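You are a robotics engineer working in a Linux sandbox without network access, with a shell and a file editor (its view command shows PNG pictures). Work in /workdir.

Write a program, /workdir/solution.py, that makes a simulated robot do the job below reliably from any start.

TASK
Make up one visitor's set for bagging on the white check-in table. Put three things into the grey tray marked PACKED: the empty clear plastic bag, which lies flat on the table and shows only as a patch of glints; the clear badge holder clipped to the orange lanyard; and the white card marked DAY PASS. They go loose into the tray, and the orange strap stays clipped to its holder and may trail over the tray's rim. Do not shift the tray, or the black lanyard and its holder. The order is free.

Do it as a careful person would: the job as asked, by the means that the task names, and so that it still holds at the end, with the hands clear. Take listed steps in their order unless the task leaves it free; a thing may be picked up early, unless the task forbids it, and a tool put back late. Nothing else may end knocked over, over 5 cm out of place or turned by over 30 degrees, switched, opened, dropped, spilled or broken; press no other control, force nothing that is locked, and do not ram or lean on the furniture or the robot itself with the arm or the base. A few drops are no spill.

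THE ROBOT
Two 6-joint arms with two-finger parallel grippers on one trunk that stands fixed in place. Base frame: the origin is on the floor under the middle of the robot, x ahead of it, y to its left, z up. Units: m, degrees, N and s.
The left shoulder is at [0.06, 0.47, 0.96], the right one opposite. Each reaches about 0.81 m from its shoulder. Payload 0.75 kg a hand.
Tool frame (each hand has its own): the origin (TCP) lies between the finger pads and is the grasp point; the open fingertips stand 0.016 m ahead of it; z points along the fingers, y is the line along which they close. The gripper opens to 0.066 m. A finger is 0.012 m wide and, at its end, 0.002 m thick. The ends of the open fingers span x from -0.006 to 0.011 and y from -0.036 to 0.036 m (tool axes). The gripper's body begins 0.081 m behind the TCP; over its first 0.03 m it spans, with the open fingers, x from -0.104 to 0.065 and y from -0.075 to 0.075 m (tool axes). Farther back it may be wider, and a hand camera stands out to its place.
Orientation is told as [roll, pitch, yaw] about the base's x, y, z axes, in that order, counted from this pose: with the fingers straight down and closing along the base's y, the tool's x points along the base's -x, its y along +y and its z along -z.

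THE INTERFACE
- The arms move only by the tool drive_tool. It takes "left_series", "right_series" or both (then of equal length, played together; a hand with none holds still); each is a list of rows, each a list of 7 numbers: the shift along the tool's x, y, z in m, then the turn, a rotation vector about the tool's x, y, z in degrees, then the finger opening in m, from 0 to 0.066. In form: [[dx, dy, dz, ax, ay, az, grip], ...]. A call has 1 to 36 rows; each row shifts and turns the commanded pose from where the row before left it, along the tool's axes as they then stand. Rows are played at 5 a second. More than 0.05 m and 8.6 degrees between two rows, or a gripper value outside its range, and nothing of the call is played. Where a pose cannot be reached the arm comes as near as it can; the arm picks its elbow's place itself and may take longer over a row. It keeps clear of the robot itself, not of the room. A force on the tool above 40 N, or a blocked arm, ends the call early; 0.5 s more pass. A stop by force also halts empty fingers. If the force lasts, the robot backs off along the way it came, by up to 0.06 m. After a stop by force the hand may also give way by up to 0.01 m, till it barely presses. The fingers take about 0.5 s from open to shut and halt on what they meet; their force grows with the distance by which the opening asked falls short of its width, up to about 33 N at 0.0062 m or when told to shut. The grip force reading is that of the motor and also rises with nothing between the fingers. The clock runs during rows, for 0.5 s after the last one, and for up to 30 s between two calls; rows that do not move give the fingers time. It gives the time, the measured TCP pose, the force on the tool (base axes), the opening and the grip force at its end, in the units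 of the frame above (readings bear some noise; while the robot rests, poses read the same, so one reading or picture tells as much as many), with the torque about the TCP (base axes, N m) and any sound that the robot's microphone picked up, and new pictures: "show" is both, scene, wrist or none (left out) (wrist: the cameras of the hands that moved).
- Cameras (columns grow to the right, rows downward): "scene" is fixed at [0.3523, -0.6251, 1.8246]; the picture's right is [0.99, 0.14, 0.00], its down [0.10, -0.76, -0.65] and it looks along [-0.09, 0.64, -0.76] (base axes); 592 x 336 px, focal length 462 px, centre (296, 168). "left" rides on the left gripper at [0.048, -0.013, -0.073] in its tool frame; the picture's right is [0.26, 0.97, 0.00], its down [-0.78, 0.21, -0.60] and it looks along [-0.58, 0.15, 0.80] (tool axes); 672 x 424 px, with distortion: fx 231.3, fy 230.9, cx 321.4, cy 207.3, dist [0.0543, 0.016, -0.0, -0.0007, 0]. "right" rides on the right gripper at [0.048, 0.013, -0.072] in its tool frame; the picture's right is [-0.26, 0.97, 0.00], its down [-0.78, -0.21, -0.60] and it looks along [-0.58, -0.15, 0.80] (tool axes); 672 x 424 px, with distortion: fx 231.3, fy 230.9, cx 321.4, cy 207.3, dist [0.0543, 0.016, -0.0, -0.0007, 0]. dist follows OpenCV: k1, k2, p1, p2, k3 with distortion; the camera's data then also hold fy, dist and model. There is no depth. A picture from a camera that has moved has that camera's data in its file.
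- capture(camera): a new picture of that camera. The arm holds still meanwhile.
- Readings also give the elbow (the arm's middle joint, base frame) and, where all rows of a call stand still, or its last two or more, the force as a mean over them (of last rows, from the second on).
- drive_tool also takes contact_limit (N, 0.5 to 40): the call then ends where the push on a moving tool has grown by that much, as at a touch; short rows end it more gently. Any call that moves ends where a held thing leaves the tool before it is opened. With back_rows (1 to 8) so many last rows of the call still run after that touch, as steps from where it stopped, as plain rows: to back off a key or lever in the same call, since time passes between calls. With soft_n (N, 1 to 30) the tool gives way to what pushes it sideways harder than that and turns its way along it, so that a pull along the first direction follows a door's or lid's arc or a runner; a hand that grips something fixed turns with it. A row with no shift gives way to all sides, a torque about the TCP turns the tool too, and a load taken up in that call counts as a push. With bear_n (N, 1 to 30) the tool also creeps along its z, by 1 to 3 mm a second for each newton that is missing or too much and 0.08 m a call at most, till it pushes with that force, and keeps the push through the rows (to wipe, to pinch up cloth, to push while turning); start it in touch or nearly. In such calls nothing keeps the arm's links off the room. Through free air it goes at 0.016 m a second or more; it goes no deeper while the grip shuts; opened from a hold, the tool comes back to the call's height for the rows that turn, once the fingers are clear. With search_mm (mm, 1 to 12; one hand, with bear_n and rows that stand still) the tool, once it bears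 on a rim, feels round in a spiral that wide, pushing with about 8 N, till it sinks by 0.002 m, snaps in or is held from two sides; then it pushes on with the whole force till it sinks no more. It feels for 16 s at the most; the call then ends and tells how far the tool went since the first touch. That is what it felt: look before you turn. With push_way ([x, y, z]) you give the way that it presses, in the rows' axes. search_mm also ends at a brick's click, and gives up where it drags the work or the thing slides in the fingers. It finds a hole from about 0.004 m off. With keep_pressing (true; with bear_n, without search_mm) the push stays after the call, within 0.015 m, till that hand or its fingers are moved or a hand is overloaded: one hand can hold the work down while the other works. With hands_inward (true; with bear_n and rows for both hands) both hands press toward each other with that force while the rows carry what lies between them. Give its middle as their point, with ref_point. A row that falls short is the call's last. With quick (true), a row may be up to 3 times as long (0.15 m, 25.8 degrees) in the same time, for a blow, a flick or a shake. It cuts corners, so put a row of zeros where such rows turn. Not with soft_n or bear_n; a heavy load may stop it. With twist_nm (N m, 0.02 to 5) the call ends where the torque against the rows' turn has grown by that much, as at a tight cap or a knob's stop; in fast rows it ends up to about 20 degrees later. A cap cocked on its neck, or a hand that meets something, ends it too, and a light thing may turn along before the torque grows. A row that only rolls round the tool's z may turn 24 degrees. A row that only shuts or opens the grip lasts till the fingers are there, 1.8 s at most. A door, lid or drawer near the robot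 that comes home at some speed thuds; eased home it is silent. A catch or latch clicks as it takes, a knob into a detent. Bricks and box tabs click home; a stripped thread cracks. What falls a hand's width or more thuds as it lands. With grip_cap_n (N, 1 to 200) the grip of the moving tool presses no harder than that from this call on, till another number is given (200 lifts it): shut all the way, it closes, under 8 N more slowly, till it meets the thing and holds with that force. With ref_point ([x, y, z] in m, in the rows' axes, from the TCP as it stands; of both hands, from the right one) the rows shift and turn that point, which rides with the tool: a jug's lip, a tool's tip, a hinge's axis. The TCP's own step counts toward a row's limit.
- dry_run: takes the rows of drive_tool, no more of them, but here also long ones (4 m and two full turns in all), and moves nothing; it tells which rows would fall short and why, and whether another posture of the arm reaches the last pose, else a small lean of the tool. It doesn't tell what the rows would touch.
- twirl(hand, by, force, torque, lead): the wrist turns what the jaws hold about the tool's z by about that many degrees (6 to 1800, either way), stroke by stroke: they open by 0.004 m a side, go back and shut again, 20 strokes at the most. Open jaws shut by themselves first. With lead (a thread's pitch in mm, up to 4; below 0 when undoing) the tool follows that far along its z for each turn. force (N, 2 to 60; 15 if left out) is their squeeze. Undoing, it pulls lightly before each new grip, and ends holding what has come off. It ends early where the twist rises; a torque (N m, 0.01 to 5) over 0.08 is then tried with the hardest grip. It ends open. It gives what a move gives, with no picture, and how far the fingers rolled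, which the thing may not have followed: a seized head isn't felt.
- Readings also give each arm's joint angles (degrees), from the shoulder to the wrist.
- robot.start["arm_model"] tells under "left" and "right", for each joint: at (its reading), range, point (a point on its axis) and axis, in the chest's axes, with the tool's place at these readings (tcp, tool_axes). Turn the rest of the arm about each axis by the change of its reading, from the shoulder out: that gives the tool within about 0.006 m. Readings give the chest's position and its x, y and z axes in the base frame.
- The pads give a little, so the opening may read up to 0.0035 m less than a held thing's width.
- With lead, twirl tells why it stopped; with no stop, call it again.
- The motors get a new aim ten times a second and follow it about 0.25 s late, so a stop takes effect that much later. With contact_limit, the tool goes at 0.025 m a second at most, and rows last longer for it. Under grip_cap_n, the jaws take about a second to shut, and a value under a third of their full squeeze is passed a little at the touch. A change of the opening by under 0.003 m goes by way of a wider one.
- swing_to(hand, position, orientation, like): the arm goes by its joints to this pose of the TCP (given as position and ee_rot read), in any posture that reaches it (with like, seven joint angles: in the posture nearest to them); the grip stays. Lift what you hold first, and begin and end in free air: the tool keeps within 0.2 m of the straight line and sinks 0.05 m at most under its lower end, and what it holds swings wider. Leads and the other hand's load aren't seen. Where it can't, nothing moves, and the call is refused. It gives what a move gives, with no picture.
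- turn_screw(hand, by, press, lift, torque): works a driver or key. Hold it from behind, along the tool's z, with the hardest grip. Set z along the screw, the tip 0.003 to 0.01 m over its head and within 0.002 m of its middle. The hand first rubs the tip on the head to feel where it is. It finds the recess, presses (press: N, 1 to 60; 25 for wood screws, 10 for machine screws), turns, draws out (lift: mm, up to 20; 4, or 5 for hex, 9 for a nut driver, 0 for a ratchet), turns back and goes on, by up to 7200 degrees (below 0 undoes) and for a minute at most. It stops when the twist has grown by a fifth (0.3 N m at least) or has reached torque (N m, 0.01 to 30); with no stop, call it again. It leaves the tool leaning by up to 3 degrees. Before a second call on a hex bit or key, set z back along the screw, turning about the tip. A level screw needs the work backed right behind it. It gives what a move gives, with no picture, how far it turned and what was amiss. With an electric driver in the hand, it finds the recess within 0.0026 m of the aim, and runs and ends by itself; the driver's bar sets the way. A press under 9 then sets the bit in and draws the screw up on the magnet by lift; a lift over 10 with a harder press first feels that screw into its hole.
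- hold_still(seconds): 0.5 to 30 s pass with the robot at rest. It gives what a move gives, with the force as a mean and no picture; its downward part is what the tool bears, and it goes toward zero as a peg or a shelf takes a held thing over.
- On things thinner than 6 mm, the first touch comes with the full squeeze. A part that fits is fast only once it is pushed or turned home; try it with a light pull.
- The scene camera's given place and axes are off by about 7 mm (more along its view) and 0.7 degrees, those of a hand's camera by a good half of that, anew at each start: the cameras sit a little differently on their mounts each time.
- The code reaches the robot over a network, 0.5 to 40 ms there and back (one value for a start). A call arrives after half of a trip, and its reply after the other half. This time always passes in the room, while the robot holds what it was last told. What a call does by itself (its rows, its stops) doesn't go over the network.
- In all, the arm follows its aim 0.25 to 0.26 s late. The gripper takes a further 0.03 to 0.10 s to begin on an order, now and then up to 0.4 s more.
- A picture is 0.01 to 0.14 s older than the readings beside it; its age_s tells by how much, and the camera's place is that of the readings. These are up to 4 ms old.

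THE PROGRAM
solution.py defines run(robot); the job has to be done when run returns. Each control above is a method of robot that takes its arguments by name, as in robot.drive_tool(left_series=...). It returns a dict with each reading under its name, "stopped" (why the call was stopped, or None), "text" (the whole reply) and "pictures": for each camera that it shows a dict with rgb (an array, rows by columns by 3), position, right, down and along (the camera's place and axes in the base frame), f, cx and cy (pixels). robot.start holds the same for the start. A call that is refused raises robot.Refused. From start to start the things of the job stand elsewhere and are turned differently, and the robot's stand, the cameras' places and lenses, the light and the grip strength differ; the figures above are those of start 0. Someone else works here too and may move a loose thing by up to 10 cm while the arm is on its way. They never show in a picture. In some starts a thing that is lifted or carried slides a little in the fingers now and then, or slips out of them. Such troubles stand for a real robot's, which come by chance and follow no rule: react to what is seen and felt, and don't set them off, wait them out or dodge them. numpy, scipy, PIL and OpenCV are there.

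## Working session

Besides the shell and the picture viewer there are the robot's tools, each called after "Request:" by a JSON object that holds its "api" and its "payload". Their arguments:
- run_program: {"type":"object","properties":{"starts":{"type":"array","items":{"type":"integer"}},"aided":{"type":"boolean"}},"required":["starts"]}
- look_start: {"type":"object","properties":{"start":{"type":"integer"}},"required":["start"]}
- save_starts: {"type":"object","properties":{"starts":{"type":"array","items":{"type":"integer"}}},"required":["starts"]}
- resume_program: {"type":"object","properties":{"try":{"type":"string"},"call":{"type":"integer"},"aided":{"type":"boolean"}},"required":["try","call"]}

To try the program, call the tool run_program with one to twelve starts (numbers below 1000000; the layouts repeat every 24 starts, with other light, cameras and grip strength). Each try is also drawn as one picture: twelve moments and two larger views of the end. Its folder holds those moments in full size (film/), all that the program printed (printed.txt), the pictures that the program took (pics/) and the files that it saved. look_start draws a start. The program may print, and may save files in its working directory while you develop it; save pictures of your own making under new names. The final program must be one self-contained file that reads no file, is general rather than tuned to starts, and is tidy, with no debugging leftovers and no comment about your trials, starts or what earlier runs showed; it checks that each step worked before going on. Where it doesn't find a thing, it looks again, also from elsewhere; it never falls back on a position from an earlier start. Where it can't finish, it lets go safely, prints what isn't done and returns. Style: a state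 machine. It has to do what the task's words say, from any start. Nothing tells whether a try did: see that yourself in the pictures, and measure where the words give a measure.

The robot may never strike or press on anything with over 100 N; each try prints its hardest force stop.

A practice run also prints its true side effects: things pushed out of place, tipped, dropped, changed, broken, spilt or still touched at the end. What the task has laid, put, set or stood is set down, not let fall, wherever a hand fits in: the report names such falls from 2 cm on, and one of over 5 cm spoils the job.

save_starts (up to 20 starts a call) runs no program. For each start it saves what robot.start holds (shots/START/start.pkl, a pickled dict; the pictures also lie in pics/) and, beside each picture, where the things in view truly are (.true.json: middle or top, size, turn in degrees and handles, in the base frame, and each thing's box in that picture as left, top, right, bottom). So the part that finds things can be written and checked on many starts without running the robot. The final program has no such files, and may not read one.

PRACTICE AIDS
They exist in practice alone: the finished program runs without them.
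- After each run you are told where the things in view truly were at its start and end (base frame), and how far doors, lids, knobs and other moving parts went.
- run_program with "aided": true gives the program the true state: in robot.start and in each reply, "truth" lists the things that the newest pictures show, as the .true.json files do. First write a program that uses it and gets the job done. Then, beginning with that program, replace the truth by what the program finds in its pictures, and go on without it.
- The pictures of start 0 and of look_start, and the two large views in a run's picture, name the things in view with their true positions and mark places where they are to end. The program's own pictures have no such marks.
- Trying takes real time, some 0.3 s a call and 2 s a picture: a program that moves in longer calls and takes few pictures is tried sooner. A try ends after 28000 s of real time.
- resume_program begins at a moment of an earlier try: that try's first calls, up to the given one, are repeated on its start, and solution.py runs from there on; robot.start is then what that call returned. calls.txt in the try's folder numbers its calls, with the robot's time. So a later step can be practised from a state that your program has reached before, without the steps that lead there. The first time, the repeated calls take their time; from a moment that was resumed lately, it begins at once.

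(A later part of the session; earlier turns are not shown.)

```bash
cd /workdir && cat src/p3.py
```

```text
# ---------------------------------------------------------------- finding things

WORKSPACE = np.array([0.48, 0.05, TABLE_HEIGHT])


def find_edge(world, shot):
    """Place the table's near edge: the longest step from dark to bright in front of the robot."""
    plan = world.plan(shot, WORKSPACE, 0.55, 0.004)
    lines = []
    for yaw, along, across, counts in plan.turned_steps(shot.light, plan.seen, np.arange(-30, 31) * DEG):
        matrix = cv2.getRotationMatrix2D((plan.half, plan.half), yaw / DEG, 1)
        beyond = np.roll(cv2.warpAffine(plan.of(shot.grey), matrix, plan.seen.shape), -4, axis=1)
        votes = np.sum(np.clip((along - np.abs(across)) / 0.4, 0, 1) * counts * beyond, axis=0)
        lines.append((votes.max(), yaw, plan.place(yaw, votes.argmax(), plan.half)))
    _, yaw, point = max(lines, key=lambda line: line[0])
    return world.follow(shot, "edge", [point[0] + point[1] * np.tan(yaw), yaw], 0.012)


def find_tray(world, shot):
    """Place the tray by its dark outline, which its walls widen along the line of sight."""
    plan = world.plan(shot, WORKSPACE, 0.45, 0.004, TRAY_HEIGHT / 2)
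    sight = plan.centre - world.camera(shot)[:3, 3]

    def size_at(yaw):
        return SIZES["tray"] + np.abs(rotation(-yaw * UP) @ sight * TRAY_HEIGHT / sight[2])[:2]

    backdrop = world.inset(plan.points - sight * TRAY_HEIGHT / 2 / sight[2]) > 0.005
    usable = plan.seen & backdrop & (plan.of(shot.orange) < 0.1)
    darkness = np.percentile(shot.grey, 85) / shot.grey
    score, tray = plan.rectangles(darkness, usable, size_at, 0.6, 0.008)[0]
    trace("tray", shot.name, score)
    return score > 0.25 and world.follow(shot, "tray", [*tray.centre[:2], tray.yaw], 0.02)


def best_card(plan, shot, usable, contrast, least):
    """The card, brighter than what it lies on, as a rectangle; None if no outline is good enough."""
    usable = usable & plan.seen & ~grown(plan.of(shot.orange) > 0.1, 20)
    score, found = plan.rectangles(shot.light, usable, lambda yaw: SIZES["card"], contrast, 0.004)[0]
    trace("card", shot.name, score)
    return found if score > least else None


def best_holder(plan, shot, usable):
    """The holder, a little more violet than what it lies on and with the orange strap off one
    of its ends, as a rectangle; None if no outline is good enough."""
    strap = plan.of(shot.orange) > 0.1
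    beside_strap = cv2.distanceTransform(np.uint8(~strap), cv2.DIST_L2, 3) * plan.cell < 0.17
    usable = usable & plan.seen & beside_strap & ~strap
    score, found = plan.rectangles(shot.pale_violet, usable, lambda yaw: SIZES["holder"], 0.04, 0.004)[0]
    ends = apply(found.frame, [[0.048, 0, 0], [-0.048, 0, 0]])
    clipped = np.linalg.norm(plan.points[strap | ~plan.seen, None] - ends, axis=2) < 0.075
    trace("holder", shot.name, clipped.any(), score)
    return found if clipped.any() and score > (0.38 if shot.name == "scene" else 0.3) else None


def strap_places(world, shot):
    """Three places along the orange strap, from near to far; none if it doesn't show."""
    rows, columns = np.nonzero(~grown(~shot.orange, 1))
    points = shot.on_level(world.camera(shot), np.column_stack([columns, rows]), world.height)
    points = points[(np.linalg.norm(points - WORKSPACE, axis=1) < 0.55) & (world.inset(points) > -0.03)]
    if len(points) < 30:
        return []
    parts = np.array_split(points[np.argsort(world.inset(points))], 5)
    return [np.median(part, axis=0) for part in parts[::2]]


def glints(world, shot, where, above):
    """The small bright specks on plain ground, taken to lie that far above the table."""
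    grey = blurred(shot.rgb.mean(axis=2), 0.5) + 6
    ground = cv2.medianBlur(np.clip(grey, 1, 255).astype(np.uint8), 11).astype(np.float32)
    grain = 1.5 * np.median(np.abs(grey - ground))
    lines = ground
    for angle in np.arange(0, 180, 15) * DEG:
        dx, dy = np.round(5 * heading(angle)[:2]).astype(int).tolist()
        stroke = cv2.line(np.zeros((11, 11), np.uint8), (5, 5), (5 + dx, 5 + dy), 1)
        lines = np.maximum(lines, cv2.morphologyEx(grey, cv2.MORPH_OPEN, stroke | stroke[::-1, ::-1]))
    specks = (grey - lines > 0.06 * ground + 3 * grain) & (grey >= cv2.dilate(grey, disc(2)))
    specks &= grey - lines > 0.6 * (grey - ground)
    plain = cv2.erode(shot.grey, disc(5)) > 0.8 * ground - 3 * grain
    rows, columns = np.nonzero(specks & plain & where & shot.clear & ~grown(shot.orange, 6))
    return shot.on_level(world.camera(shot), np.column_stack([columns, rows]), world.height + above)


def glint_patch(points):
    """The bag as the rectangle around the densest bag-sized patch of glints, or None."""
    cells = np.unique(np.round(points / 0.006), axis=0) * 0.006
    if len(cells) < 8:
        return None
    closeness = np.exp(-np.sum((cells[:, None] - cells) ** 2, axis=2) / 0.05 ** 2)
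    patch = cells[[closeness.sum(axis=1).argmax()]]
    for _ in range(4):
        patch = cells[np.linalg.norm(cells - patch.mean(axis=0), axis=1) < 0.095]
    middle, size, turn = cv2.minAreaRect(patch[:, :2].astype(np.float32))
    trace("bag", size, len(patch))
    if len(patch) < 8 or min(size) < 0.035:
        return None
    return Rectangle(np.r_[(middle + patch.mean(axis=0)[:2]) / 2, points[0, 2]], turn * DEG, size)


def find_on_table(world, shot, name, near, radius):
    """A thing's rectangle if it shows on the table within about that radius, else None."""
    outside = ~world.tray_mask(shot)
    if name == "bag":
        points = glints(world, shot, outside, 0.0)
        return glint_patch(points[(world.inset(points) > 0.015) & (np.linalg.norm(points - near, axis=1) < radius)])
    plan = world.plan(shot, near, radius, 0.002)
    usable = (plan.of(outside) > 0.9) & (world.inset(plan.points) > -0.06)
    found = best_card(plan, shot, usable, 0.05, 0.5) if name == "card" else best_holder(plan, shot, usable)
    if found and world.inset(found.centre) > -0.012 and world.follow(shot, name, [*found.centre[:2], found.yaw]):
        return world.thing(name)
    return None


def purple_patch(world, shot):
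    """The holder at the tray, where it may lie tilted and on the card: the rectangle around a
    pale patch beside the strap that is more purple than card and table, or None."""
    tray = world.thing("tray")
    plan = world.plan(shot, tray.centre, 0.25, 0.002, 0.012)
    outside, strap = tray.distance(plan.points), plan.of(shot.orange) > 0.1
    usable = plan.seen & ~grown(strap, 3)
    table = usable & (outside > 0.06) & (world.inset(plan.points) > 0.02)
    if not table.any():
        return None
    red, purple = plan.of(shot.red), blurred(plan.of(shot.purple), 1.5)
    tinted = (red > 0.67 * np.median(red[table])) & (purple > np.median(purple[table]) + 0.064)
    labels = cv2.connectedComponents(np.uint8(~grown(~(tinted & usable & (outside < 0.05)), 2)))[1]
    patch = labels == max(np.bincount(labels[labels > 0], minlength=1).argmax(), 1)
    trace("holder", shot.name, patch.sum() * plan.cell ** 2 * 1e4)
    if patch.sum() * plan.cell ** 2 < 0.0012 or not np.any(grown(patch, 35) & strap):
        return None
    middle, size, turn = cv2.minAreaRect(plan.points[patch][:, :2].astype(np.float32))
    return Rectangle(np.r_[middle, world.height], turn * DEG, size)


def find_in_tray(world, shot, name):
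    """A thing's rectangle if it shows inside the tray, else None."""
    tray = world.thing("tray")
    if name == "bag":
        points = glints(world, shot, shot.clear, 0.015)
        found = glint_patch(points[(tray.distance(points) < 0.08) & (world.inset(points) > 0)])
    elif name == "holder":
        found = purple_patch(world, shot)
    else:
        plan = world.plan(shot, tray.centre, 0.2, 0.002, TRAY_WALL)
        found = best_card(plan, shot, tray.distance(plan.points) < 0.02, 0.35, 0.6)
    return found if found and tray.distance(found.centre) < -0.025 else None
```

```bash
cd /workdir && cat src/p4.py
```

```text
# ---------------------------------------------------------------- the robot

class Trouble(Exception):
    """A step could not be planned, ended early or did not have its effect."""


class Rig:
    """The robot's controls, its newest readings and the estimate that its pictures feed."""

    def __init__(self, robot):
        self.robot, self.world = robot, World(robot.start)
        self.readings = {}
        self.note(robot.start)

    def note(self, reply):
        self.readings.update({hand: read_arm(reply, hand) for hand in HANDS if hand + "_position" in reply})
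        return reply

    def call(self, control, **arguments):
        try:
            return self.note(getattr(self.robot, control)(**arguments))
        except self.robot.Refused as refusal:
            raise Trouble(f"{control} was refused: {refusal}") from refusal

    def look(self, camera):
        shot = Shot(camera, self.call("capture", camera=camera)["pictures"][camera], self.readings)
        self.world.mask_robot(shot)
        if camera in HANDS:
            self.world.loosen(camera)
        return shot


class Arm:
    """One arm. Poses given to it and by it are true ones, as far as the estimate knows."""

    # Joint ranges that keep clear of the stops, a stretched elbow and a straight wrist.
    EASY = np.array([[-170, -99, 35, -115, 18, -170], [170, 65, 166, 115, 121, 170]]) * DEG
    # How far friction holds a rising shoulder back for each metre of reach, and the lag besides.
    SHOULDER_PLAY = 3.5 * DEG
    LAG = np.array([0.008, 0.008, 0.014])

    def __init__(self, rig, hand):
        self.rig, self.world, self.hand = rig, rig.world, hand
        self.side = 1 if hand == "left" else -1
        self.kinematics = rig.world.kinematics[hand]
        self.aim, self.rising = self.reading.tool, False
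        self.opening = FULLY_OPEN
        self.empty_squeeze = None
        self.load = np.zeros((0, 3))
        self.caution = 0

    @property
    def reading(self):
        return self.rig.readings[self.hand]

    @property
    def tool(self):
        return self.world.tool(self.hand, self.reading)

    @property
    def goal(self):
        """The commanded pose, which the soft joints follow only roughly."""
        return self.world.correction(self.hand, self.reading.joints) @ self.aim

    def toward(self, point):
        return bearing(point - self.kinematics.shoulder)

    def lifted(self, frame, height):
        """A pose that much higher; far out it is also drawn in, so that it stays within reach."""
        span = (frame[:3, 3] - self.kinematics.shoulder) * [1, 1, 0]
        return shifted(frame, max(height, 0) * (UP - 4 * max(np.linalg.norm(span) - 0.5, 0) * span))

    def posture(self, target):
        """The joint readings that put the tool at target, or None."""
        waist = self.toward(apply(target, self.kinematics.wrist)) * self.kinematics.axes[0, 2]
        joints = self.kinematics.solve(target, np.array([waist, 0.2, 1.9, 0, 1.2, 0]))
        if joints is None:
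            return None
        if joints[4] < 0:
            joints = joints * [1, 1, 1, 1, -1, 1] + [0, 0, 0, np.pi, 0, np.pi]
        return wrapped(joints) - self.world.part(self.hand + " joints")

    def is_easy(self, joints):
        return joints is not None and np.all((self.EASY[0] < joints) & (joints < self.EASY[1]))

    def reaches(self, *targets):
        """Whether all targets are easy on the joints and keep the hand off the arm's own foot."""
        for target in targets:
            room = np.linalg.norm(apply(target, BODY_POINTS) - self.kinematics.shoulder, axis=1).min()
            joints = self.posture(target) if room > 0.08 + 0.01 * self.caution else None
            if not self.is_easy(joints) or joints[2] < (40 + 6 * self.caution) * DEG:
                return False
        return True

    def clears_tray(self, frame, opening):
        return self.world.tray_clearance(apply(frame, hand_points(opening))) > 0.014

    def first_reachable(self, choices):
        """The first of several lists of poses that the arm reaches throughout."""
        for poses in choices:
            if self.reaches(*poses):
                return poses
        raise Trouble(f"out of the {self.hand} arm's reach")

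    def play(self, rows):
        for first in range(0, len(rows), 36):
            reply = self.rig.call("drive_tool", **{self.hand + "_series": rows[first:first + 36]})
            if reply["stopped"] or "out of reach" in reply["text"]:
                self.aim, self.rising = self.reading.tool, False
                self.caution = (self.caution + 1) % 3
                raise Trouble(reply["stopped"] or "the arm fell short")

    def move(self, *targets, stride=0.04, openings=None, pressing=False):
        """Go through the targets in straight lines, by stride a row at most."""
        rows = []
        for target, opening in zip(targets, openings or itertools.repeat(self.opening)):
            joints = self.posture(target)
            correction = self.world.correction(self.hand, self.reading.joints if joints is None else joints)
            rows += self.rows(inverse(correction) @ target, stride, opening, pressing)
        self.play(rows + [self.row(self.aim, self.rising, self.opening)])

    def rows(self, aim, stride, opening, pressing):
        """The rows of a straight line. Unless the tool is to press, a rising shoulder is sent
        ahead by its play."""
        start, way, rows = self.aim, inverse(self.aim) @ aim, []
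        turn = np.linalg.norm(rotation_vector(way[:3, :3])) / DEG
        count = int(max(np.linalg.norm(way[:3, 3]) / stride, turn / min(7.5, 600 * stride))) + 1
        for part in np.arange(1, count + 1) / count:
            frame = blend(start, aim, part)
            rise = self.kinematics.steepness(frame) - self.kinematics.steepness(self.aim)
            if abs(rise) > 0.02 * DEG and self.rising != (rise > 0 and not pressing):
                rows.append(self.row(self.aim, not self.rising, opening))
            rows.append(self.row(frame, self.rising, opening))
        return rows

    def row(self, aim, rising, opening):
        before = self.kinematics.raised(self.aim, self.rising * self.SHOULDER_PLAY)
        step = inverse(before) @ self.kinematics.raised(aim, rising * self.SHOULDER_PLAY)
        self.aim, self.rising, self.opening = aim, rising, opening
        return np.r_[step[:3, 3], rotation_vector(step[:3, :3]) / DEG, opening].tolist()

    def nudge(self, shift, stride=0.006, **options):
        """Move on by a shift, so that the joints' present lag or push is kept."""
        self.move(shifted(self.goal, shift), stride=stride, **options)

    def close_in(self, target, **options):
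        """Make good what still lies between the tool and a target close by."""
        self.nudge(target[:3, 3] - self.tool[:3, 3], **options)

    def ways(self, start, end):
        """Ways between two poses: straight if that is easy on the joints, and by the joints."""
        straight = [blend(start, end, part) for part in np.linspace(0, 1, 7)]
        postures = [self.posture(frame) for frame in straight]
        first, last = postures[0], postures[-1]
        if first is None or last is None:
            return
        if all(map(self.is_easy, postures[1:-1])) and np.abs(np.diff(postures, axis=0)).max() < 60 * DEG:
            yield [start, end]
        swing = np.linspace(first, last, int(np.abs(last - first).max() / (15 * DEG)) + 2)
        yield [self.kinematics.chain(joints)[0] for joints in swing + self.world.part(self.hand + " joints")]

    def travel(self, target, opening=None, hang=0.0, stride=0.04):
        """Go to target through free air, rising first as far as the hand, its load and what
        hangs that far below the load need."""
        opening = self.opening if opening is None else opening
        hand = hand_points(max(opening, self.opening))

        def is_free(frame):
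            return self.world.clearance(np.vstack([apply(frame, hand), apply(frame, self.load) - hang * UP])) > 0.022

        for level in self.world.height + np.arange(0.02, 0.31, 0.02):
            for way in self.ways(*(self.lifted(end, level - end[2, 3]) for end in (self.goal, target))):
                parts = np.linspace(0, 1, 4 + 32 // len(way))[1:]
                if all(is_free(blend(a, b, part)) for a, b in zip(way, way[1:]) for part in parts):
                    self.move(*way, target, stride=stride, openings=[opening] * (len(way) + 1))
                    return self.trim_aim()
        raise Trouble(f"no free way for the {self.hand} arm")

    def trim_aim(self):
        """In free air the command lies no farther from the tool than the joints can lag."""
        tool = self.reading.tool
        turn = np.clip(rotation_vector(tool[:3, :3].T @ self.aim[:3, :3]), -2.5 * DEG, 2.5 * DEG)
        trace("lag", (self.aim[:3, 3] - tool[:3, 3]) * 1000, turn / DEG)
        self.aim = pose(tool[:3, 3] + np.clip(self.aim[:3, 3] - tool[:3, 3], -self.LAG, self.LAG), tool[:3, :3] @ rotation(turn))

    def touch_down(self, target):
        """Lower the fingertips at target until the table holds them up."""
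        self.move(shifted(target, 0.03 * UP), stride=0.02)
        self.move(shifted(target, 0.012 * UP), stride=0.006)
        self.close_in(target, stride=0.004)
        for _ in range(6):
            before = self.tool[2, 3]
            self.nudge(-0.004 * UP)
            if before - self.tool[2, 3] < 0.0015 and self.tool[2, 3] < target[2, 3] + 0.012:
                return
        raise Trouble("the table was not felt where it should be")

    def roll(self, angle):
        """Turn about the fingertips so that the finger on side 1 goes down."""
        pivot = pose([0, 0, TIP], np.eye(3))
        turn = pose(np.zeros(3), rotation([angle, 0, 0]))
        self.move(self.goal @ pivot @ turn @ inverse(pivot), stride=0.003, pressing=True)

    def level_fingers(self):
        """Rock the open fingers on the table from tip to tip, and so feel how both can rest on it."""
        felt = {}
        for side, angle in ((1, 4 * DEG), (-1, -8 * DEG)):
            self.roll(angle)
            felt[side] = tip_height(self.tool, side, self.reading.width)
        for _ in range(4):
            slant = self.tool[2, 1] - (felt[1] - felt[-1]) / self.reading.width
            trace("slant", slant / DEG, (felt[1] - felt[-1]) / self.reading.width / DEG)
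            if abs(slant) < 0.3 * DEG:
                break
            self.roll(np.clip(slant, -5 * DEG, 5 * DEG))

    def grip(self, *openings):
        self.play([self.row(self.aim, self.rising, opening) for opening in openings])

    def gauge_grip(self):
        """Learn how hard the empty fingers squeeze."""
        self.grip(0.0, 0.0)
        self.empty_squeeze = self.reading.squeeze

    def holds(self):
        """Whether something is between the shut fingers; a brief slackening doesn't count."""
        for _ in range(3 if self.opening == 0 and self.empty_squeeze else 0):
            if self.reading.width > 0.0007 or self.reading.squeeze > 1.09 * self.empty_squeeze:
                return True
            self.rig.call("hold_still", seconds=0.5)
        return False

    def view(self, point, view, turn=0.0):
        """Look at a point from above with the hand's camera, past the fingertips."""
        toward = self.toward(point)
        frames = (sighting(point, downward(toward + turn, lean, toward), view) for lean in np.arange(0, 66, 5) * DEG)
        free = ([frame] for frame in frames if self.world.clearance(apply(frame, hand_points(FULLY_OPEN))) > 0.035)
        self.travel(*self.first_reachable(free), FULLY_OPEN)
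        return self.rig.look(self.hand)

    def park(self):
        """Get out of the other arm's way, clear of the table."""
        place = self.kinematics.shoulder + [0.22, 0, 0.18]
        if np.linalg.norm(self.tool[:3, 3] - place) > 0.08:
            self.travel(pose(place, downward(0)), FULLY_OPEN)
```

```bash
cd /workdir && sed -n 1,420p src/p5.py
```

```text
# ---------------------------------------------------------------- planning

def edge_pinch(arm, thing):
    """Poses to look at a flat thing, come down behind its overhang and pinch that, or None."""
    world, table = arm.world, arm.world.table()
    surface = apply(inverse(table), thing.surface(41))
    overhang = surface[surface[:, 0] < -0.014]
    if len(overhang) < 12:
        return None
    tips = apply(table, [-0.004, overhang[:, 1].mean(), 0.006])
    for turn in arm.side * np.array([0, 10, -10, 20, 30]) * DEG:
        direction = bearing(table[:, 0]) + turn
        axes = edgewise(direction, 12 * DEG, arm.side)
        pinch = pose(tips - TIP * axes[:, 2], axes)
        behind = shifted(pinch, (surface[:, 0].min() - 0.012) * heading(direction))
        lookout = sighting(thing.centre, edgewise(direction, 45 * DEG, arm.side), LOW_VIEW)
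        poses = [lookout, shifted(behind, 0.06 * UP), behind, pinch]
        if arm.clears_tray(pinch, 0.04) and arm.clears_tray(lookout, FULLY_OPEN) and arm.reaches(*poses):
            return poses
    return None


def slide_shifts(arm, thing):
    """The shifts that take a flat thing past the tray to where it can be pinched at the edge."""
    world, table, tray = arm.world, arm.world.table(), arm.world.thing("tray")
    inset = world.inset(thing.centre)
    wanted = max(inset - world.inset(thing.corners()).min() - 0.034, 0.014 + 0.02 * inset)
    outward = min(wanted - inset, 0) * table[:3, 0]
    gap = min(tray.distance(thing.surface()).min() - 0.001, 0.015)
    for aside in sorted(np.arange(-0.3, 0.3, 0.01), key=abs):
        along = aside * table[:3, 1]
        for shifts in ([outward + along], [along, outward], [outward, along]):
            stops = np.cumsum([np.zeros(3), *shifts], axis=0)
            swept = np.vstack([np.linspace(a, b, 12) for a, b in zip(stops, stops[1:])])
            gaps = tray.distance(thing.surface() + swept[:, None]).min(axis=1)
            if gaps.min() > gap and gaps[6:].min() > 0.012 and all(
                    edge_pinch(arm, thing.moved(stops[-1] + stray * table[:3, 1])) for stray in (0.01, -0.01)):
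                return shifts
    raise Trouble("no way to slide it to the edge")


def press_poses(arm, thing, above, opening, turns):
    """Poses over and on a thing, both fingertips level, as central and upright as can be."""
    def choices():
        for point in thing.middle_points(3, 0.45):
            for lean, turn in itertools.product(np.arange(0, 51, 5) * DEG, turns + arm.toward(point)):
                axes = downward(turn, lean, turn)
                down = pose(point + above * UP - axes @ [0.006 if lean else 0, 0, TIP], axes)
                if arm.clears_tray(down, opening):
                    yield arm.lifted(down, 0.095), shifted(down, 0.03 * UP), down

    over, _, down = arm.first_reachable(choices())
    return over, down


def laying_steps(arm, direction, spot):
    """Poses and openings that stand a pinched flat thing's far end on the tray's floor, let its
    near end down on the lower finger as flatly as the rim allows, and draw that finger away.
    None if there isn't room."""
    reach = arm.load[:, 2].max()
    flat = edgewise(direction, 0, arm.side)
    lying = pose(spot - flat @ arm.load.mean(axis=0), flat)
    if arm.world.thing("tray").distance(apply(lying, arm.load)).max() > -0.02:
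        return None
    foot, away = apply(lying, [0, 0, reach]), 0.012 * UP - 0.02 * heading(direction)

    def step(slope, dip, slack):
        opening = min(slack + 0.028 * np.tan(dip - slope), 0.045)
        axes = edgewise(direction, dip, arm.side)
        pad = foot - reach * edgewise(direction, slope, arm.side)[:, 2]
        return pose(pad + arm.side * axes[:, 1] * opening / 2, axes), opening

    def is_free(frame, opening):
        return arm.clears_tray(frame, opening) and arm.clears_tray(shifted(frame, away), opening)

    dips = np.arange(30, 76, 3) * DEG
    first = next((dip for dip in dips if is_free(*step(dip, dip, 0.008))), None)
    if first is None:
        return None
    steps = [step(first, first, 0.0)]
    for slope in np.linspace(first, min(np.arcsin(min(0.034 / reach, 1)), first), 4):
        lowered = (step(slope, dip, 0.008) for dip in dips[dips >= first])
        steps.append(next((choice for choice in lowered if is_free(*choice)), None))
    return [*steps, (shifted(steps[-1][0], away), steps[-1][1])] if all(steps) else None


def laying_plan(arm, above, hang):
    """Laying steps within reach, with poses that lead to them and away: as central in the
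    tray, as flat, and with as little turning as can be. What hangs from the far end touches
    down farther on and is drawn out flat."""
    tray = arm.world.thing("tray")
    for spot in tray.middle_points(5, 0.35):
        choices = []
        for direction in arm.toward(spot) + arm.side * np.arange(-20, 61, 8) * DEG:
            onward = (0.015 - hang / 6) * heading(direction)
            steps = laying_steps(arm, direction, spot + onward + (TRAY_WALL + above) * UP)
            if steps:
                dip = np.arcsin(-steps[-1][0][2, 2])
                choices.append((dip + 0.15 * abs(direction - bearing(arm.goal[:, 2])), steps))
        for _, steps in sorted(choices, key=lambda choice: choice[0]):
            frames, openings = zip(*steps)
            near = shifted(frames[0], 0.014 * UP)
            beyond = shifted(near, hang * (0.45 * heading(bearing(near[:, 2])) + 0.2 * UP))
            frames = [arm.lifted(beyond, 0.055 + 0.8 * hang), beyond, near, *frames, arm.lifted(frames[-1], 0.06)]
            if tray.distance(apply(beyond, arm.load)).max() < -0.008 and arm.reaches(*frames):
                return frames, openings
    raise Trouble("no way to lay it into the tray")


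def bag_poses(arm):
    """Poses over and in the middle of the tray, with the bag's fold about along the tray."""
    tray = arm.world.thing("tray")
    toward = arm.toward(tray.centre)
    along = toward + wrapped(tray.yaw - toward, np.pi)
    turns, leans = (0, 15, -15, 30, -30, 45, -45), range(0, 51, 5)
    for spot, turn, lean in itertools.product(tray.middle_points(3, 0.2), turns, leans):
        axes = downward(along + turn * DEG, lean * DEG, toward)
        down = pose(spot + (TRAY_WALL + 0.016) * UP - TIP * axes[:, 2], axes)
        if arm.clears_tray(down, 0.03):
            yield arm.lifted(down, 0.08), down


# ---------------------------------------------------------------- the job

class State(enum.Enum):
    SURVEY = "survey"
    CHOOSE = "choose"
    SEARCH = "search"
    INSPECT = "inspect"
    SLIDE = "slide"
    PINCH_FLAT = "pinch_flat"
    LAY_FLAT = "lay_flat"
    PINCH_BAG = "pinch_bag"
    LAY_BAG = "lay_bag"
    CONFIRM = "confirm"
    RECOVER = "recover"
    PUT_BACK = "put_back"
    FINISH = "finish"
    DONE = "done"


class Job:
    """The state machine. Each state is a method that returns the next state."""

    LABELS = {"card": "day pass", "bag": "plastic bag", "holder": "orange lanyard's badge holder"}

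    def __init__(self, robot):
        self.rig = Rig(robot)
        self.world = self.rig.world
        self.arms = {hand: Arm(self.rig, hand) for hand in HANDS}
        self.arm = self.arms["left"]
        self.surveyed = False
        self.waiting, self.packed = list(self.LABELS), set()
        self.name = self.thing = self.sweep = self.taken_at = None
        self.looks = self.doubts = self.stalls = self.troubles = 0

    def run(self):
        state = State.SURVEY
        while state is not State.DONE:
            trace("state", state, self)
            try:
                state = getattr(self, state.value)()
            except Trouble as trouble:
                print(f"{state.value} ({self.LABELS.get(self.name, 'table')}): {trouble}")
                self.troubles += 1
                state = State.RECOVER if self.troubles < 15 else State.FINISH

    def use(self, hand):
        """Change to this hand. A hand that is new to the job first measures the tray and its grip."""
        for other in self.arms.values():
            if other.hand != hand:
                other.park()
        self.arm = self.arms[hand]
        if self.arm.empty_squeeze is None:
            if not any([self.view_tray(turn)[1] for turn in (-45 * DEG, 45 * DEG)]):
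                self.surveyed = False
                raise Trouble("the tray is not where it was seen")
            self.arm.gauge_grip()

    def hand_for(self, point):
        return "left" if point[1] > self.world.thing("tray").centre[1] else "right"

    def survey(self):
        """Find the table's edge and the tray, and learn how the cameras sit."""
        shots = [self.rig.look(camera) for camera in ("scene", *HANDS)]
        for shot in shots[1:]:
            self.world.follow(shot, "fingers")
        if not all(any(find(self.world, shot) for shot in shots) for find in (find_edge, find_tray)):
            raise Trouble("the table's edge or the tray is not in sight")
        for name in THICKNESS:
            find_on_table(self.world, shots[0], name, WORKSPACE, 0.48)
        self.surveyed = True
        return State.SEARCH if self.name else State.CHOOSE

    def view_tray(self, turn):
        """Look into the tray. Returns the picture and whether the tray's rim was found in it."""
        shot = self.arm.view(self.world.thing("tray").centre, WIDE_VIEW, turn)
        return shot, self.world.follow(shot, "tray")

    def choose(self):
        if not self.waiting:
            return State.FINISH
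        self.name = self.waiting.pop(0)
        self.thing = self.sweep = self.taken_at = None
        self.looks = self.doubts = self.stalls = self.troubles = 0
        return State.SEARCH

    def search_shots(self):
        """Pictures to search in, each with the middle and radius of its stretch of table."""
        scene = self.rig.look("scene")
        yield scene, WORKSPACE, 0.48
        places = strap_places(self.world, scene) if self.name == "holder" else []
        places += [self.thing.centre] if self.thing else []
        sweep = [[inset, side * aside, 0] for side in (1, -1)
                 for inset, aside in ((0.3, 0.22), (0.17, 0.25), (0.05, 0.25), (0.35, 0.03))]
        for place in places + list(apply(self.world.table(), sweep)):
            self.use(self.hand_for(place))
            yield self.arm.view(place, WIDE_VIEW), place, 0.3
        self.arm.park()
        yield self.rig.look("scene"), WORKSPACE, 0.55

    def search(self):
        """Find the thing anywhere on the table; a search goes on past a find that proved false."""
        self.sweep = self.sweep or self.search_shots()
        for shot, near, radius in self.sweep:
            found = find_on_table(self.world, shot, self.name, near, radius)
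            if found:
                self.thing = found
                return State.INSPECT
        self.sweep = None
        self.troubles += 2
        raise Trouble("it is not in sight")

    def inspect(self):
        """Look at the thing from close by and decide how to take it."""
        self.looks += 1
        if self.looks > 16:
            return State.CHOOSE
        near = self.thing.centre
        self.use(self.hand_for(near))
        for turn in self.arm.side * np.array([30, -20]) * DEG:
            shot = self.arm.view(near, CLOSE_VIEW, turn)
            found = find_on_table(self.world, shot, self.name, near, 0.22)
            if found:
                break
        else:
            return State.SEARCH
        self.thing, shift = found, np.linalg.norm(found.centre - near)
        self.sweep = self.taken_at = None
        if shift > 0.008:
            self.doubts = 0
        if shift > 0.035:
            return State.INSPECT
        self.world.follow(shot, "tray")
        if self.name == "bag":
            return State.PINCH_BAG
        if not self.world.follow(shot, "edge"):
            on_edge = found.centre - self.world.inset(found.centre) * self.world.table()[:3, 0]
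            shot = self.arm.view(on_edge + [0, self.arm.side * 0.03, 0], CLOSE_VIEW, -self.arm.toward(on_edge))
            self.world.follow(shot, self.name)
            if not (self.world.follow(shot, "edge") or find_edge(self.world, shot)):
                raise Trouble("the table's edge is not in sight")
        self.thing = self.world.thing(self.name)
        return State.PINCH_FLAT if edge_pinch(self.arm, self.thing) else State.SLIDE

    def is_in_place(self):
        """Look whether the flat thing still lies where it was seen. A look that fails is doubted
        if the thing has already proved unmoved after such a look."""
        shot = self.rig.look(self.arm.hand)
        self.world.follow(shot, "tray")
        seen = self.world.follow(shot, self.name, self.world.part(self.name), 0.014)
        before, self.thing = self.thing, self.world.thing(self.name)
        self.doubts += not seen
        return np.linalg.norm(self.thing.centre - before.centre) < 0.015 if seen else self.doubts > 1

    def slide(self):
        """Press the shut fingers on the flat thing and draw it until it overhangs the edge."""
        arm, thickness = self.arm, THICKNESS[self.name]
        turns = arm.side * np.array([20, 0, 45, -20, 70, -45]) * DEG
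        above, down = press_poses(arm, self.thing, thickness, 0.0, turns)
        arm.travel(above, 0.0)
        arm.touch_down(down)
        self.world.touched(arm.hand, arm.reading, thickness)
        if self.is_in_place():
            start, shifts = arm.tool[:3, 3], slide_shifts(arm, self.thing)
            for shift in shifts:
                arm.nudge(shift, 0.01, pressing=True)
            arm.nudge((start + sum(shifts) - arm.tool[:3, 3]) * [1, 1, 0], pressing=True)
            self.thing = self.thing.moved((arm.tool[:3, 3] - start) * [1, 1, 0])
            self.world.forget(self.name)
        arm.move(pose(arm.tool[:3, 3] + 0.035 * UP, arm.goal[:3, :3]), stride=0.01)
        return State.INSPECT

    def pinch_flat(self):
        """Pinch the flat thing's overhang between a finger above and one below, and lift it."""
        arm = self.arm
        arm.travel(edge_pinch(arm, self.thing)[0], FULLY_OPEN)
        poses = self.is_in_place() and edge_pinch(arm, self.thing)
        if not poses:
            return State.INSPECT
        _, above, behind, pinch = poses
        arm.move(above, behind, stride=0.02, openings=[0.04, 0.04])
        arm.move(blend(behind, pinch, 0.6), stride=0.008)
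        arm.close_in(pinch)
        trace("snap", self.rig, arm.hand)
        arm.grip(0.0, 0.0)
        level = pose(arm.tool[:3, 3], edgewise(bearing(arm.tool[:, 2]), 0, arm.side))
        arm.load = apply(inverse(level), self.thing.surface()) * [1, 0, 1]
        self.world.forget(self.name)
        if not arm.holds():
            raise Trouble("the fingers shut on nothing")
        self.taken_at = arm.goal
        arm.nudge(0.04 * UP, 0.015)
        return State.LAY_FLAT

    def lay_flat(self):
        """Carry the flat thing to the middle of the tray and lay it down."""
        arm, hang = self.arm, HANG[self.name]
        frames, openings = laying_plan(arm, 0.005 if self.name == "card" else 0.011, hang)
        above, beyond, near, standing, _, *lowering, risen = frames
        arm.travel(above, hang=hang, stride=0.022)
        trace("snap", self.rig, "scene")
        arm.move(beyond, near, stride=0.01)
        if not arm.holds():
            raise Trouble("it has slipped out of the fingers")
        arm.close_in(standing)
        trace("snap", self.rig, "scene")
        arm.load = arm.load[:0]
        arm.grip(openings[1])
        arm.move(*lowering, stride=0.006, openings=openings[2:])
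        arm.move(risen, stride=0.015)
        return State.CONFIRM

    def pinch_bag(self):
        """Set both fingertips on the bag, draw a fold up between them, and lift it."""
        arm = self.arm
        turns = np.roll([0, 15, -15, 30, -30], -self.troubles) * DEG
        above, down = press_poses(arm, self.thing, 0.0, 0.05, turns)
        arm.travel(above, 0.05)
        arm.touch_down(down)
        arm.level_fingers()
        arm.nudge(-0.005 * UP)
        self.world.touched(arm.hand, arm.reading, 0.002)
        trace("snap", self.rig, arm.hand)
        arm.grip(0.035, 0.02, 0.01, 0.0)
        if not arm.holds():
            raise Trouble("the fingers shut on nothing")
        self.taken_at = shifted(down, 0.01 * UP)
        arm.load = lattice([(-0.09, 0.09), (-0.06, 0.06), (0, TIP)], 12)
        arm.move(above, stride=0.015)
        if not arm.holds():
            raise Trouble("it has slipped out of the fingers")
        return State.LAY_BAG

    def lay_bag(self):
        """Carry the bag to the middle of the tray, its fold along the tray, and set it down."""
        arm = self.arm
        above, down = arm.first_reachable(bag_poses(arm))
        arm.travel(above, stride=0.03)
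        arm.move(shifted(down, 0.015 * UP), stride=0.015)
        if not arm.holds():
            raise Trouble("it has slipped out of the fingers")
        arm.close_in(down)
        arm.load = arm.load[:0]
        arm.grip(0.03, 0.03)
        arm.move(above, stride=0.015)
        return State.CONFIRM

    def confirm(self):
        """See that the thing lies in the tray."""
        for turn in np.array([0, 50, -50]) * DEG:
            if find_in_tray(self.world, self.view_tray(turn)[0], self.name):
                self.packed.add(self.name)
                return State.CHOOSE
        return State.SEARCH

    def let_go(self):
        """Open the fingers and draw them back."""
        arm = self.arm
        arm.load = arm.load[:0]
        arm.grip(max(arm.opening, 0.012))
        if arm.tool[2, 3] < self.world.height + 0.08:
            back = shifted(arm.goal, -0.04 * arm.goal[:3, 2])
            arm.move(back, shifted(back, 0.04 * UP), stride=0.015)

    def recover(self):
        """Get the hand free after a trouble, and take the job up where it then stands."""
        if len(self.arm.load) and self.arm.holds():
            self.stalls += 1
            self.arm.nudge(0.02 * UP)
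            if self.stalls > 2:
                return State.PUT_BACK
            return State.LAY_BAG if self.name == "bag" else State.LAY_FLAT
        self.let_go()
        if not self.surveyed:
            return State.SURVEY
        if self.troubles > 8:
            return State.CHOOSE
        return State.SEARCH if self.taken_at is None else State.CONFIRM

    def put_back(self):
        """Set a thing that can't be laid into the tray down where it was taken."""
        self.arm.travel(shifted(self.taken_at, 0.04 * UP), hang=HANG.get(self.name, 0.0))
        self.arm.move(self.taken_at, stride=0.008)
        self.let_go()
        self.stalls = 0
        return State.RECOVER

    def finish(self):
        for arm in self.arms.values():
            try:
                arm.park()
            except Trouble as trouble:
                print(f"the {arm.hand} arm is not parked: {trouble}")
        for name, label in self.LABELS.items():
            print(f"The {label} is in the tray." if name in self.packed else f"NOT DONE: the {label} was not seen in the tray.")
        return State.DONE
```

```bash
cd /workdir && sed -n 105,150p src/p2.py; tail -5 src/p5.py; cat dev/hook.py; cat dev/build.py; python dev/build.py dev; ls
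```

```text
        against it, and a hidden one is left out. A full outline scores 1.
        """
        found, reach = [], 2 * round(slack / self.cell) + 1
        for yaw, along, across, counts in self.turned_steps(feature, usable, np.arange(0, 180, 4) * DEG):
            size = size_at(yaw)
            length, width = (round(side / self.cell / 2) for side in size)
            total = 0
            for axis, step, other, offset, span in ((1, along, across, length, width),
                                                    (0, across, along, width, length)):
                side_shape = (1, 2 * span + 1) if axis else (2 * span + 1, 1)
                slack_shape = (1, reach) if axis else (reach, 1)
                for sign in (1, -1):
                    vote = (np.clip((sign * step - np.abs(other)) / contrast, 0, 1) - 0.35) * counts
                    side = cv2.boxFilter(vote, -1, side_shape, normalize=False, borderType=cv2.BORDER_CONSTANT)
                    side = 0.9 * cv2.dilate(side, np.ones(slack_shape, np.uint8)) + 0.1 * side
                    total = total + np.roll(side, sign * offset, axis)
            inner = total[width:-width, length:-length]
            _, best, _, (column, row) = cv2.minMaxLoc(inner)
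            centre = self.place(yaw, column + length, row + width)
            found.append((best / (2.6 * (length + width)), Rectangle(centre, yaw, size)))
        return sorted(found, key=lambda item: -item[0])


# ---------------------------------------------------------------- the estimate

ACROSS = np.arange(-70, 70.1, 0.5)


class World:
    """A Kalman filter over the places of the table, tray, card and holder, the cameras' seats
    on their mounts and the offsets of the arms' joints, fed with outlines found in pictures."""

    MOUNT = [0.004] * 3 + [0.4 * DEG] * 3
    OFFSETS = np.array([1.2, 0.6, 0.7, 3.0, 2.0, 3.5]) * DEG
    LOOSE = [0.1, 0.1, 0.5]
    SPREADS = {"scene": [0.007, 0.007, 0.012] + [0.7 * DEG] * 3, "left": MOUNT, "right": MOUNT,
               "left joints": OFFSETS, "right joints": OFFSETS, "height": [0.005],
               "edge": [0.1, 0.5], "tray": LOOSE, "card": LOOSE, "holder": LOOSE}
    CONTRAST = {"fingers": 0.35, "edge": 0.15, "tray": 0.1, "card": 0.025, "holder": 0.025}

    def __init__(self, start):
        self.kinematics = {hand: Kinematics(start, hand) for hand in HANDS}
        ends = np.cumsum([len(spread) for spread in self.SPREADS.values()])
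        self.slot = {name: np.arange(end - len(spread), end)
                     for (name, spread), end in zip(self.SPREADS.items(), ends)}
        self.state = np.zeros(ends[-1])
        return State.DONE


def run(robot):
    Job(robot).run()


# ---- DEV HOOK
import pickle as _pk, time as _time, traceback as _tb
np.set_printoptions(precision=1, suppress=True, linewidth=200)
_D = {'f': None, 'truth': {}, 'rec': [], 'fo': [], 'snap': SNAP}
_NM = {'card': 'day pass', 'tray': 'packed tray', 'holder': "orange lanyard's badge holder", 'bag': 'plastic bag'}
def _log(*a):
    if _D['f'] is None: _D['f'] = open(_D.get('path', 'log.txt'), 'w')
    print(*a, file=_D['f'], flush=True)
def _err(r, n):
    t = _D['truth'].get(_NM[n])
    if t is None or r is None: return None if r is None else ('at', np.round(r.centre[:2], 3).tolist(), round(r.yaw / DEG))
    return np.r_[(r.centre - t['centre'])[:2] * 1000, wrapped(r.yaw / DEG - t.get('yaw', 166), 90)].round().astype(int).tolist()
def trace(kind, *a):
    if kind == 'state':
        j = a[1]; w = j.world
        _log('##', a[0].name, j.name, 'thing', _err(j.thing, j.name) if j.name else None, 'tray', _err(w.thing('tray'), 'tray'), 'edge %.4f %.1f h %.4f' % (w.part('edge')[0], w.part('edge')[1] / DEG, w.height), w.part(j.arm.hand + ' joints') / DEG)
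    elif kind == 'follow':
        _D['fo'].append((len(_D['rec']),) + a); _D['share'] = (a[2], len(a[3]))
    elif kind == 'surprise': _log('      follow %s share %.2f n %d surprise %.1f' % (a[0], *_D['share'], a[1]))
    elif kind == 'snap':
        if _D['snap']: a[0].robot.snap(a[1])
    else: _log('     ', kind, *[round(float(x), 2) if isinstance(x, (float, np.floating)) else x for x in a])
class _Rec:
    def __init__(s, r):
        s.r, s.start, s.Refused = r, r.start, r.Refused; s.keep('start', {}, r.start)
    def snap(s, cam): s.keep('snap', {'camera': cam}, s.r.capture(camera=cam))
    def keep(s, name, kw, o):
        tr = o.get('truth') or []
        tr = tr.get('things', []) if isinstance(tr, dict) else tr
        for t in tr: _D['truth'][t['name']] = t
        q = dict(o); q['pictures'] = {c: {k: v for k, v in p.items() if k != 'rgb'} for c, p in (o.get('pictures') or {}).items()}
        n = len(_D['rec']); _D['rec'].append((name, kw, q))
        if name in ('drive_tool', 'hold_still'):
            h = _D['h'] = 'left' if 'left_series' in kw else 'right' if 'right_series' in kw else _D['h']
            _log(f"  {n} {h[0]} {len(kw.get(h + '_series', []))}r t={o['clock']} p={o[h + '_position']} r={o[h + '_ee_rot']} F={o[h + '_ft_force']} w={o[h + '_width']} g={o[h + '_grasp_force']}", o['stopped'] or '')
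            for l in o['text'].split('\n'):
                if not l.startswith(('left_', 'right_', 'chest', 'clock', 'left joints', 'right joints')): _log('   >>', l)
        else:
            _log(f'  {n} {name}', kw.get('camera', ''), *[(k, t['centre'], t.get('yaw'), t.get('tilt'), t.get('foot_top_z')) for k in ('card', 'holder', 'bag') for t in tr if t['name'] == _NM[k] and name == 'snap'])
        o = dict(o); o.pop('truth', None); return o
    def __getattr__(s, name):
        return lambda **kw: s.keep(name, kw, getattr(s.r, name)(**kw))
_run = run
def run(robot):
    try: _run(_Rec(robot))
    except Exception: _log(_tb.format_exc()); print('CRASH', _tb.format_exc()[-400:])
    finally:
        _log('cpu', _time.process_time())
        if 'path' not in _D: _pk.dump(_D['rec'], open('rec.pkl', 'wb'))
import sys,re
src=''.join(open(f'/workdir/src/p{i}.py').read() for i in range(1,6))
mode=sys.argv[1] if len(sys.argv)>1 else 'dev'
if mode=='final': src=re.sub(r'^ *trace\(.*\n','',src,flags=re.M)
else: src+=open('/workdir/dev/hook.py').read().replace('SNAP',str(mode=='snap'))+'\n'.join(sys.argv[2:])+'\n'
compile(src,'solution.py','exec');open('/workdir/solution.py','w').write(src);print(mode,src.count('\n'),'lines')
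dev 1513 lines
dev
pics
runs
shots
solution.py
src
start0
v
```

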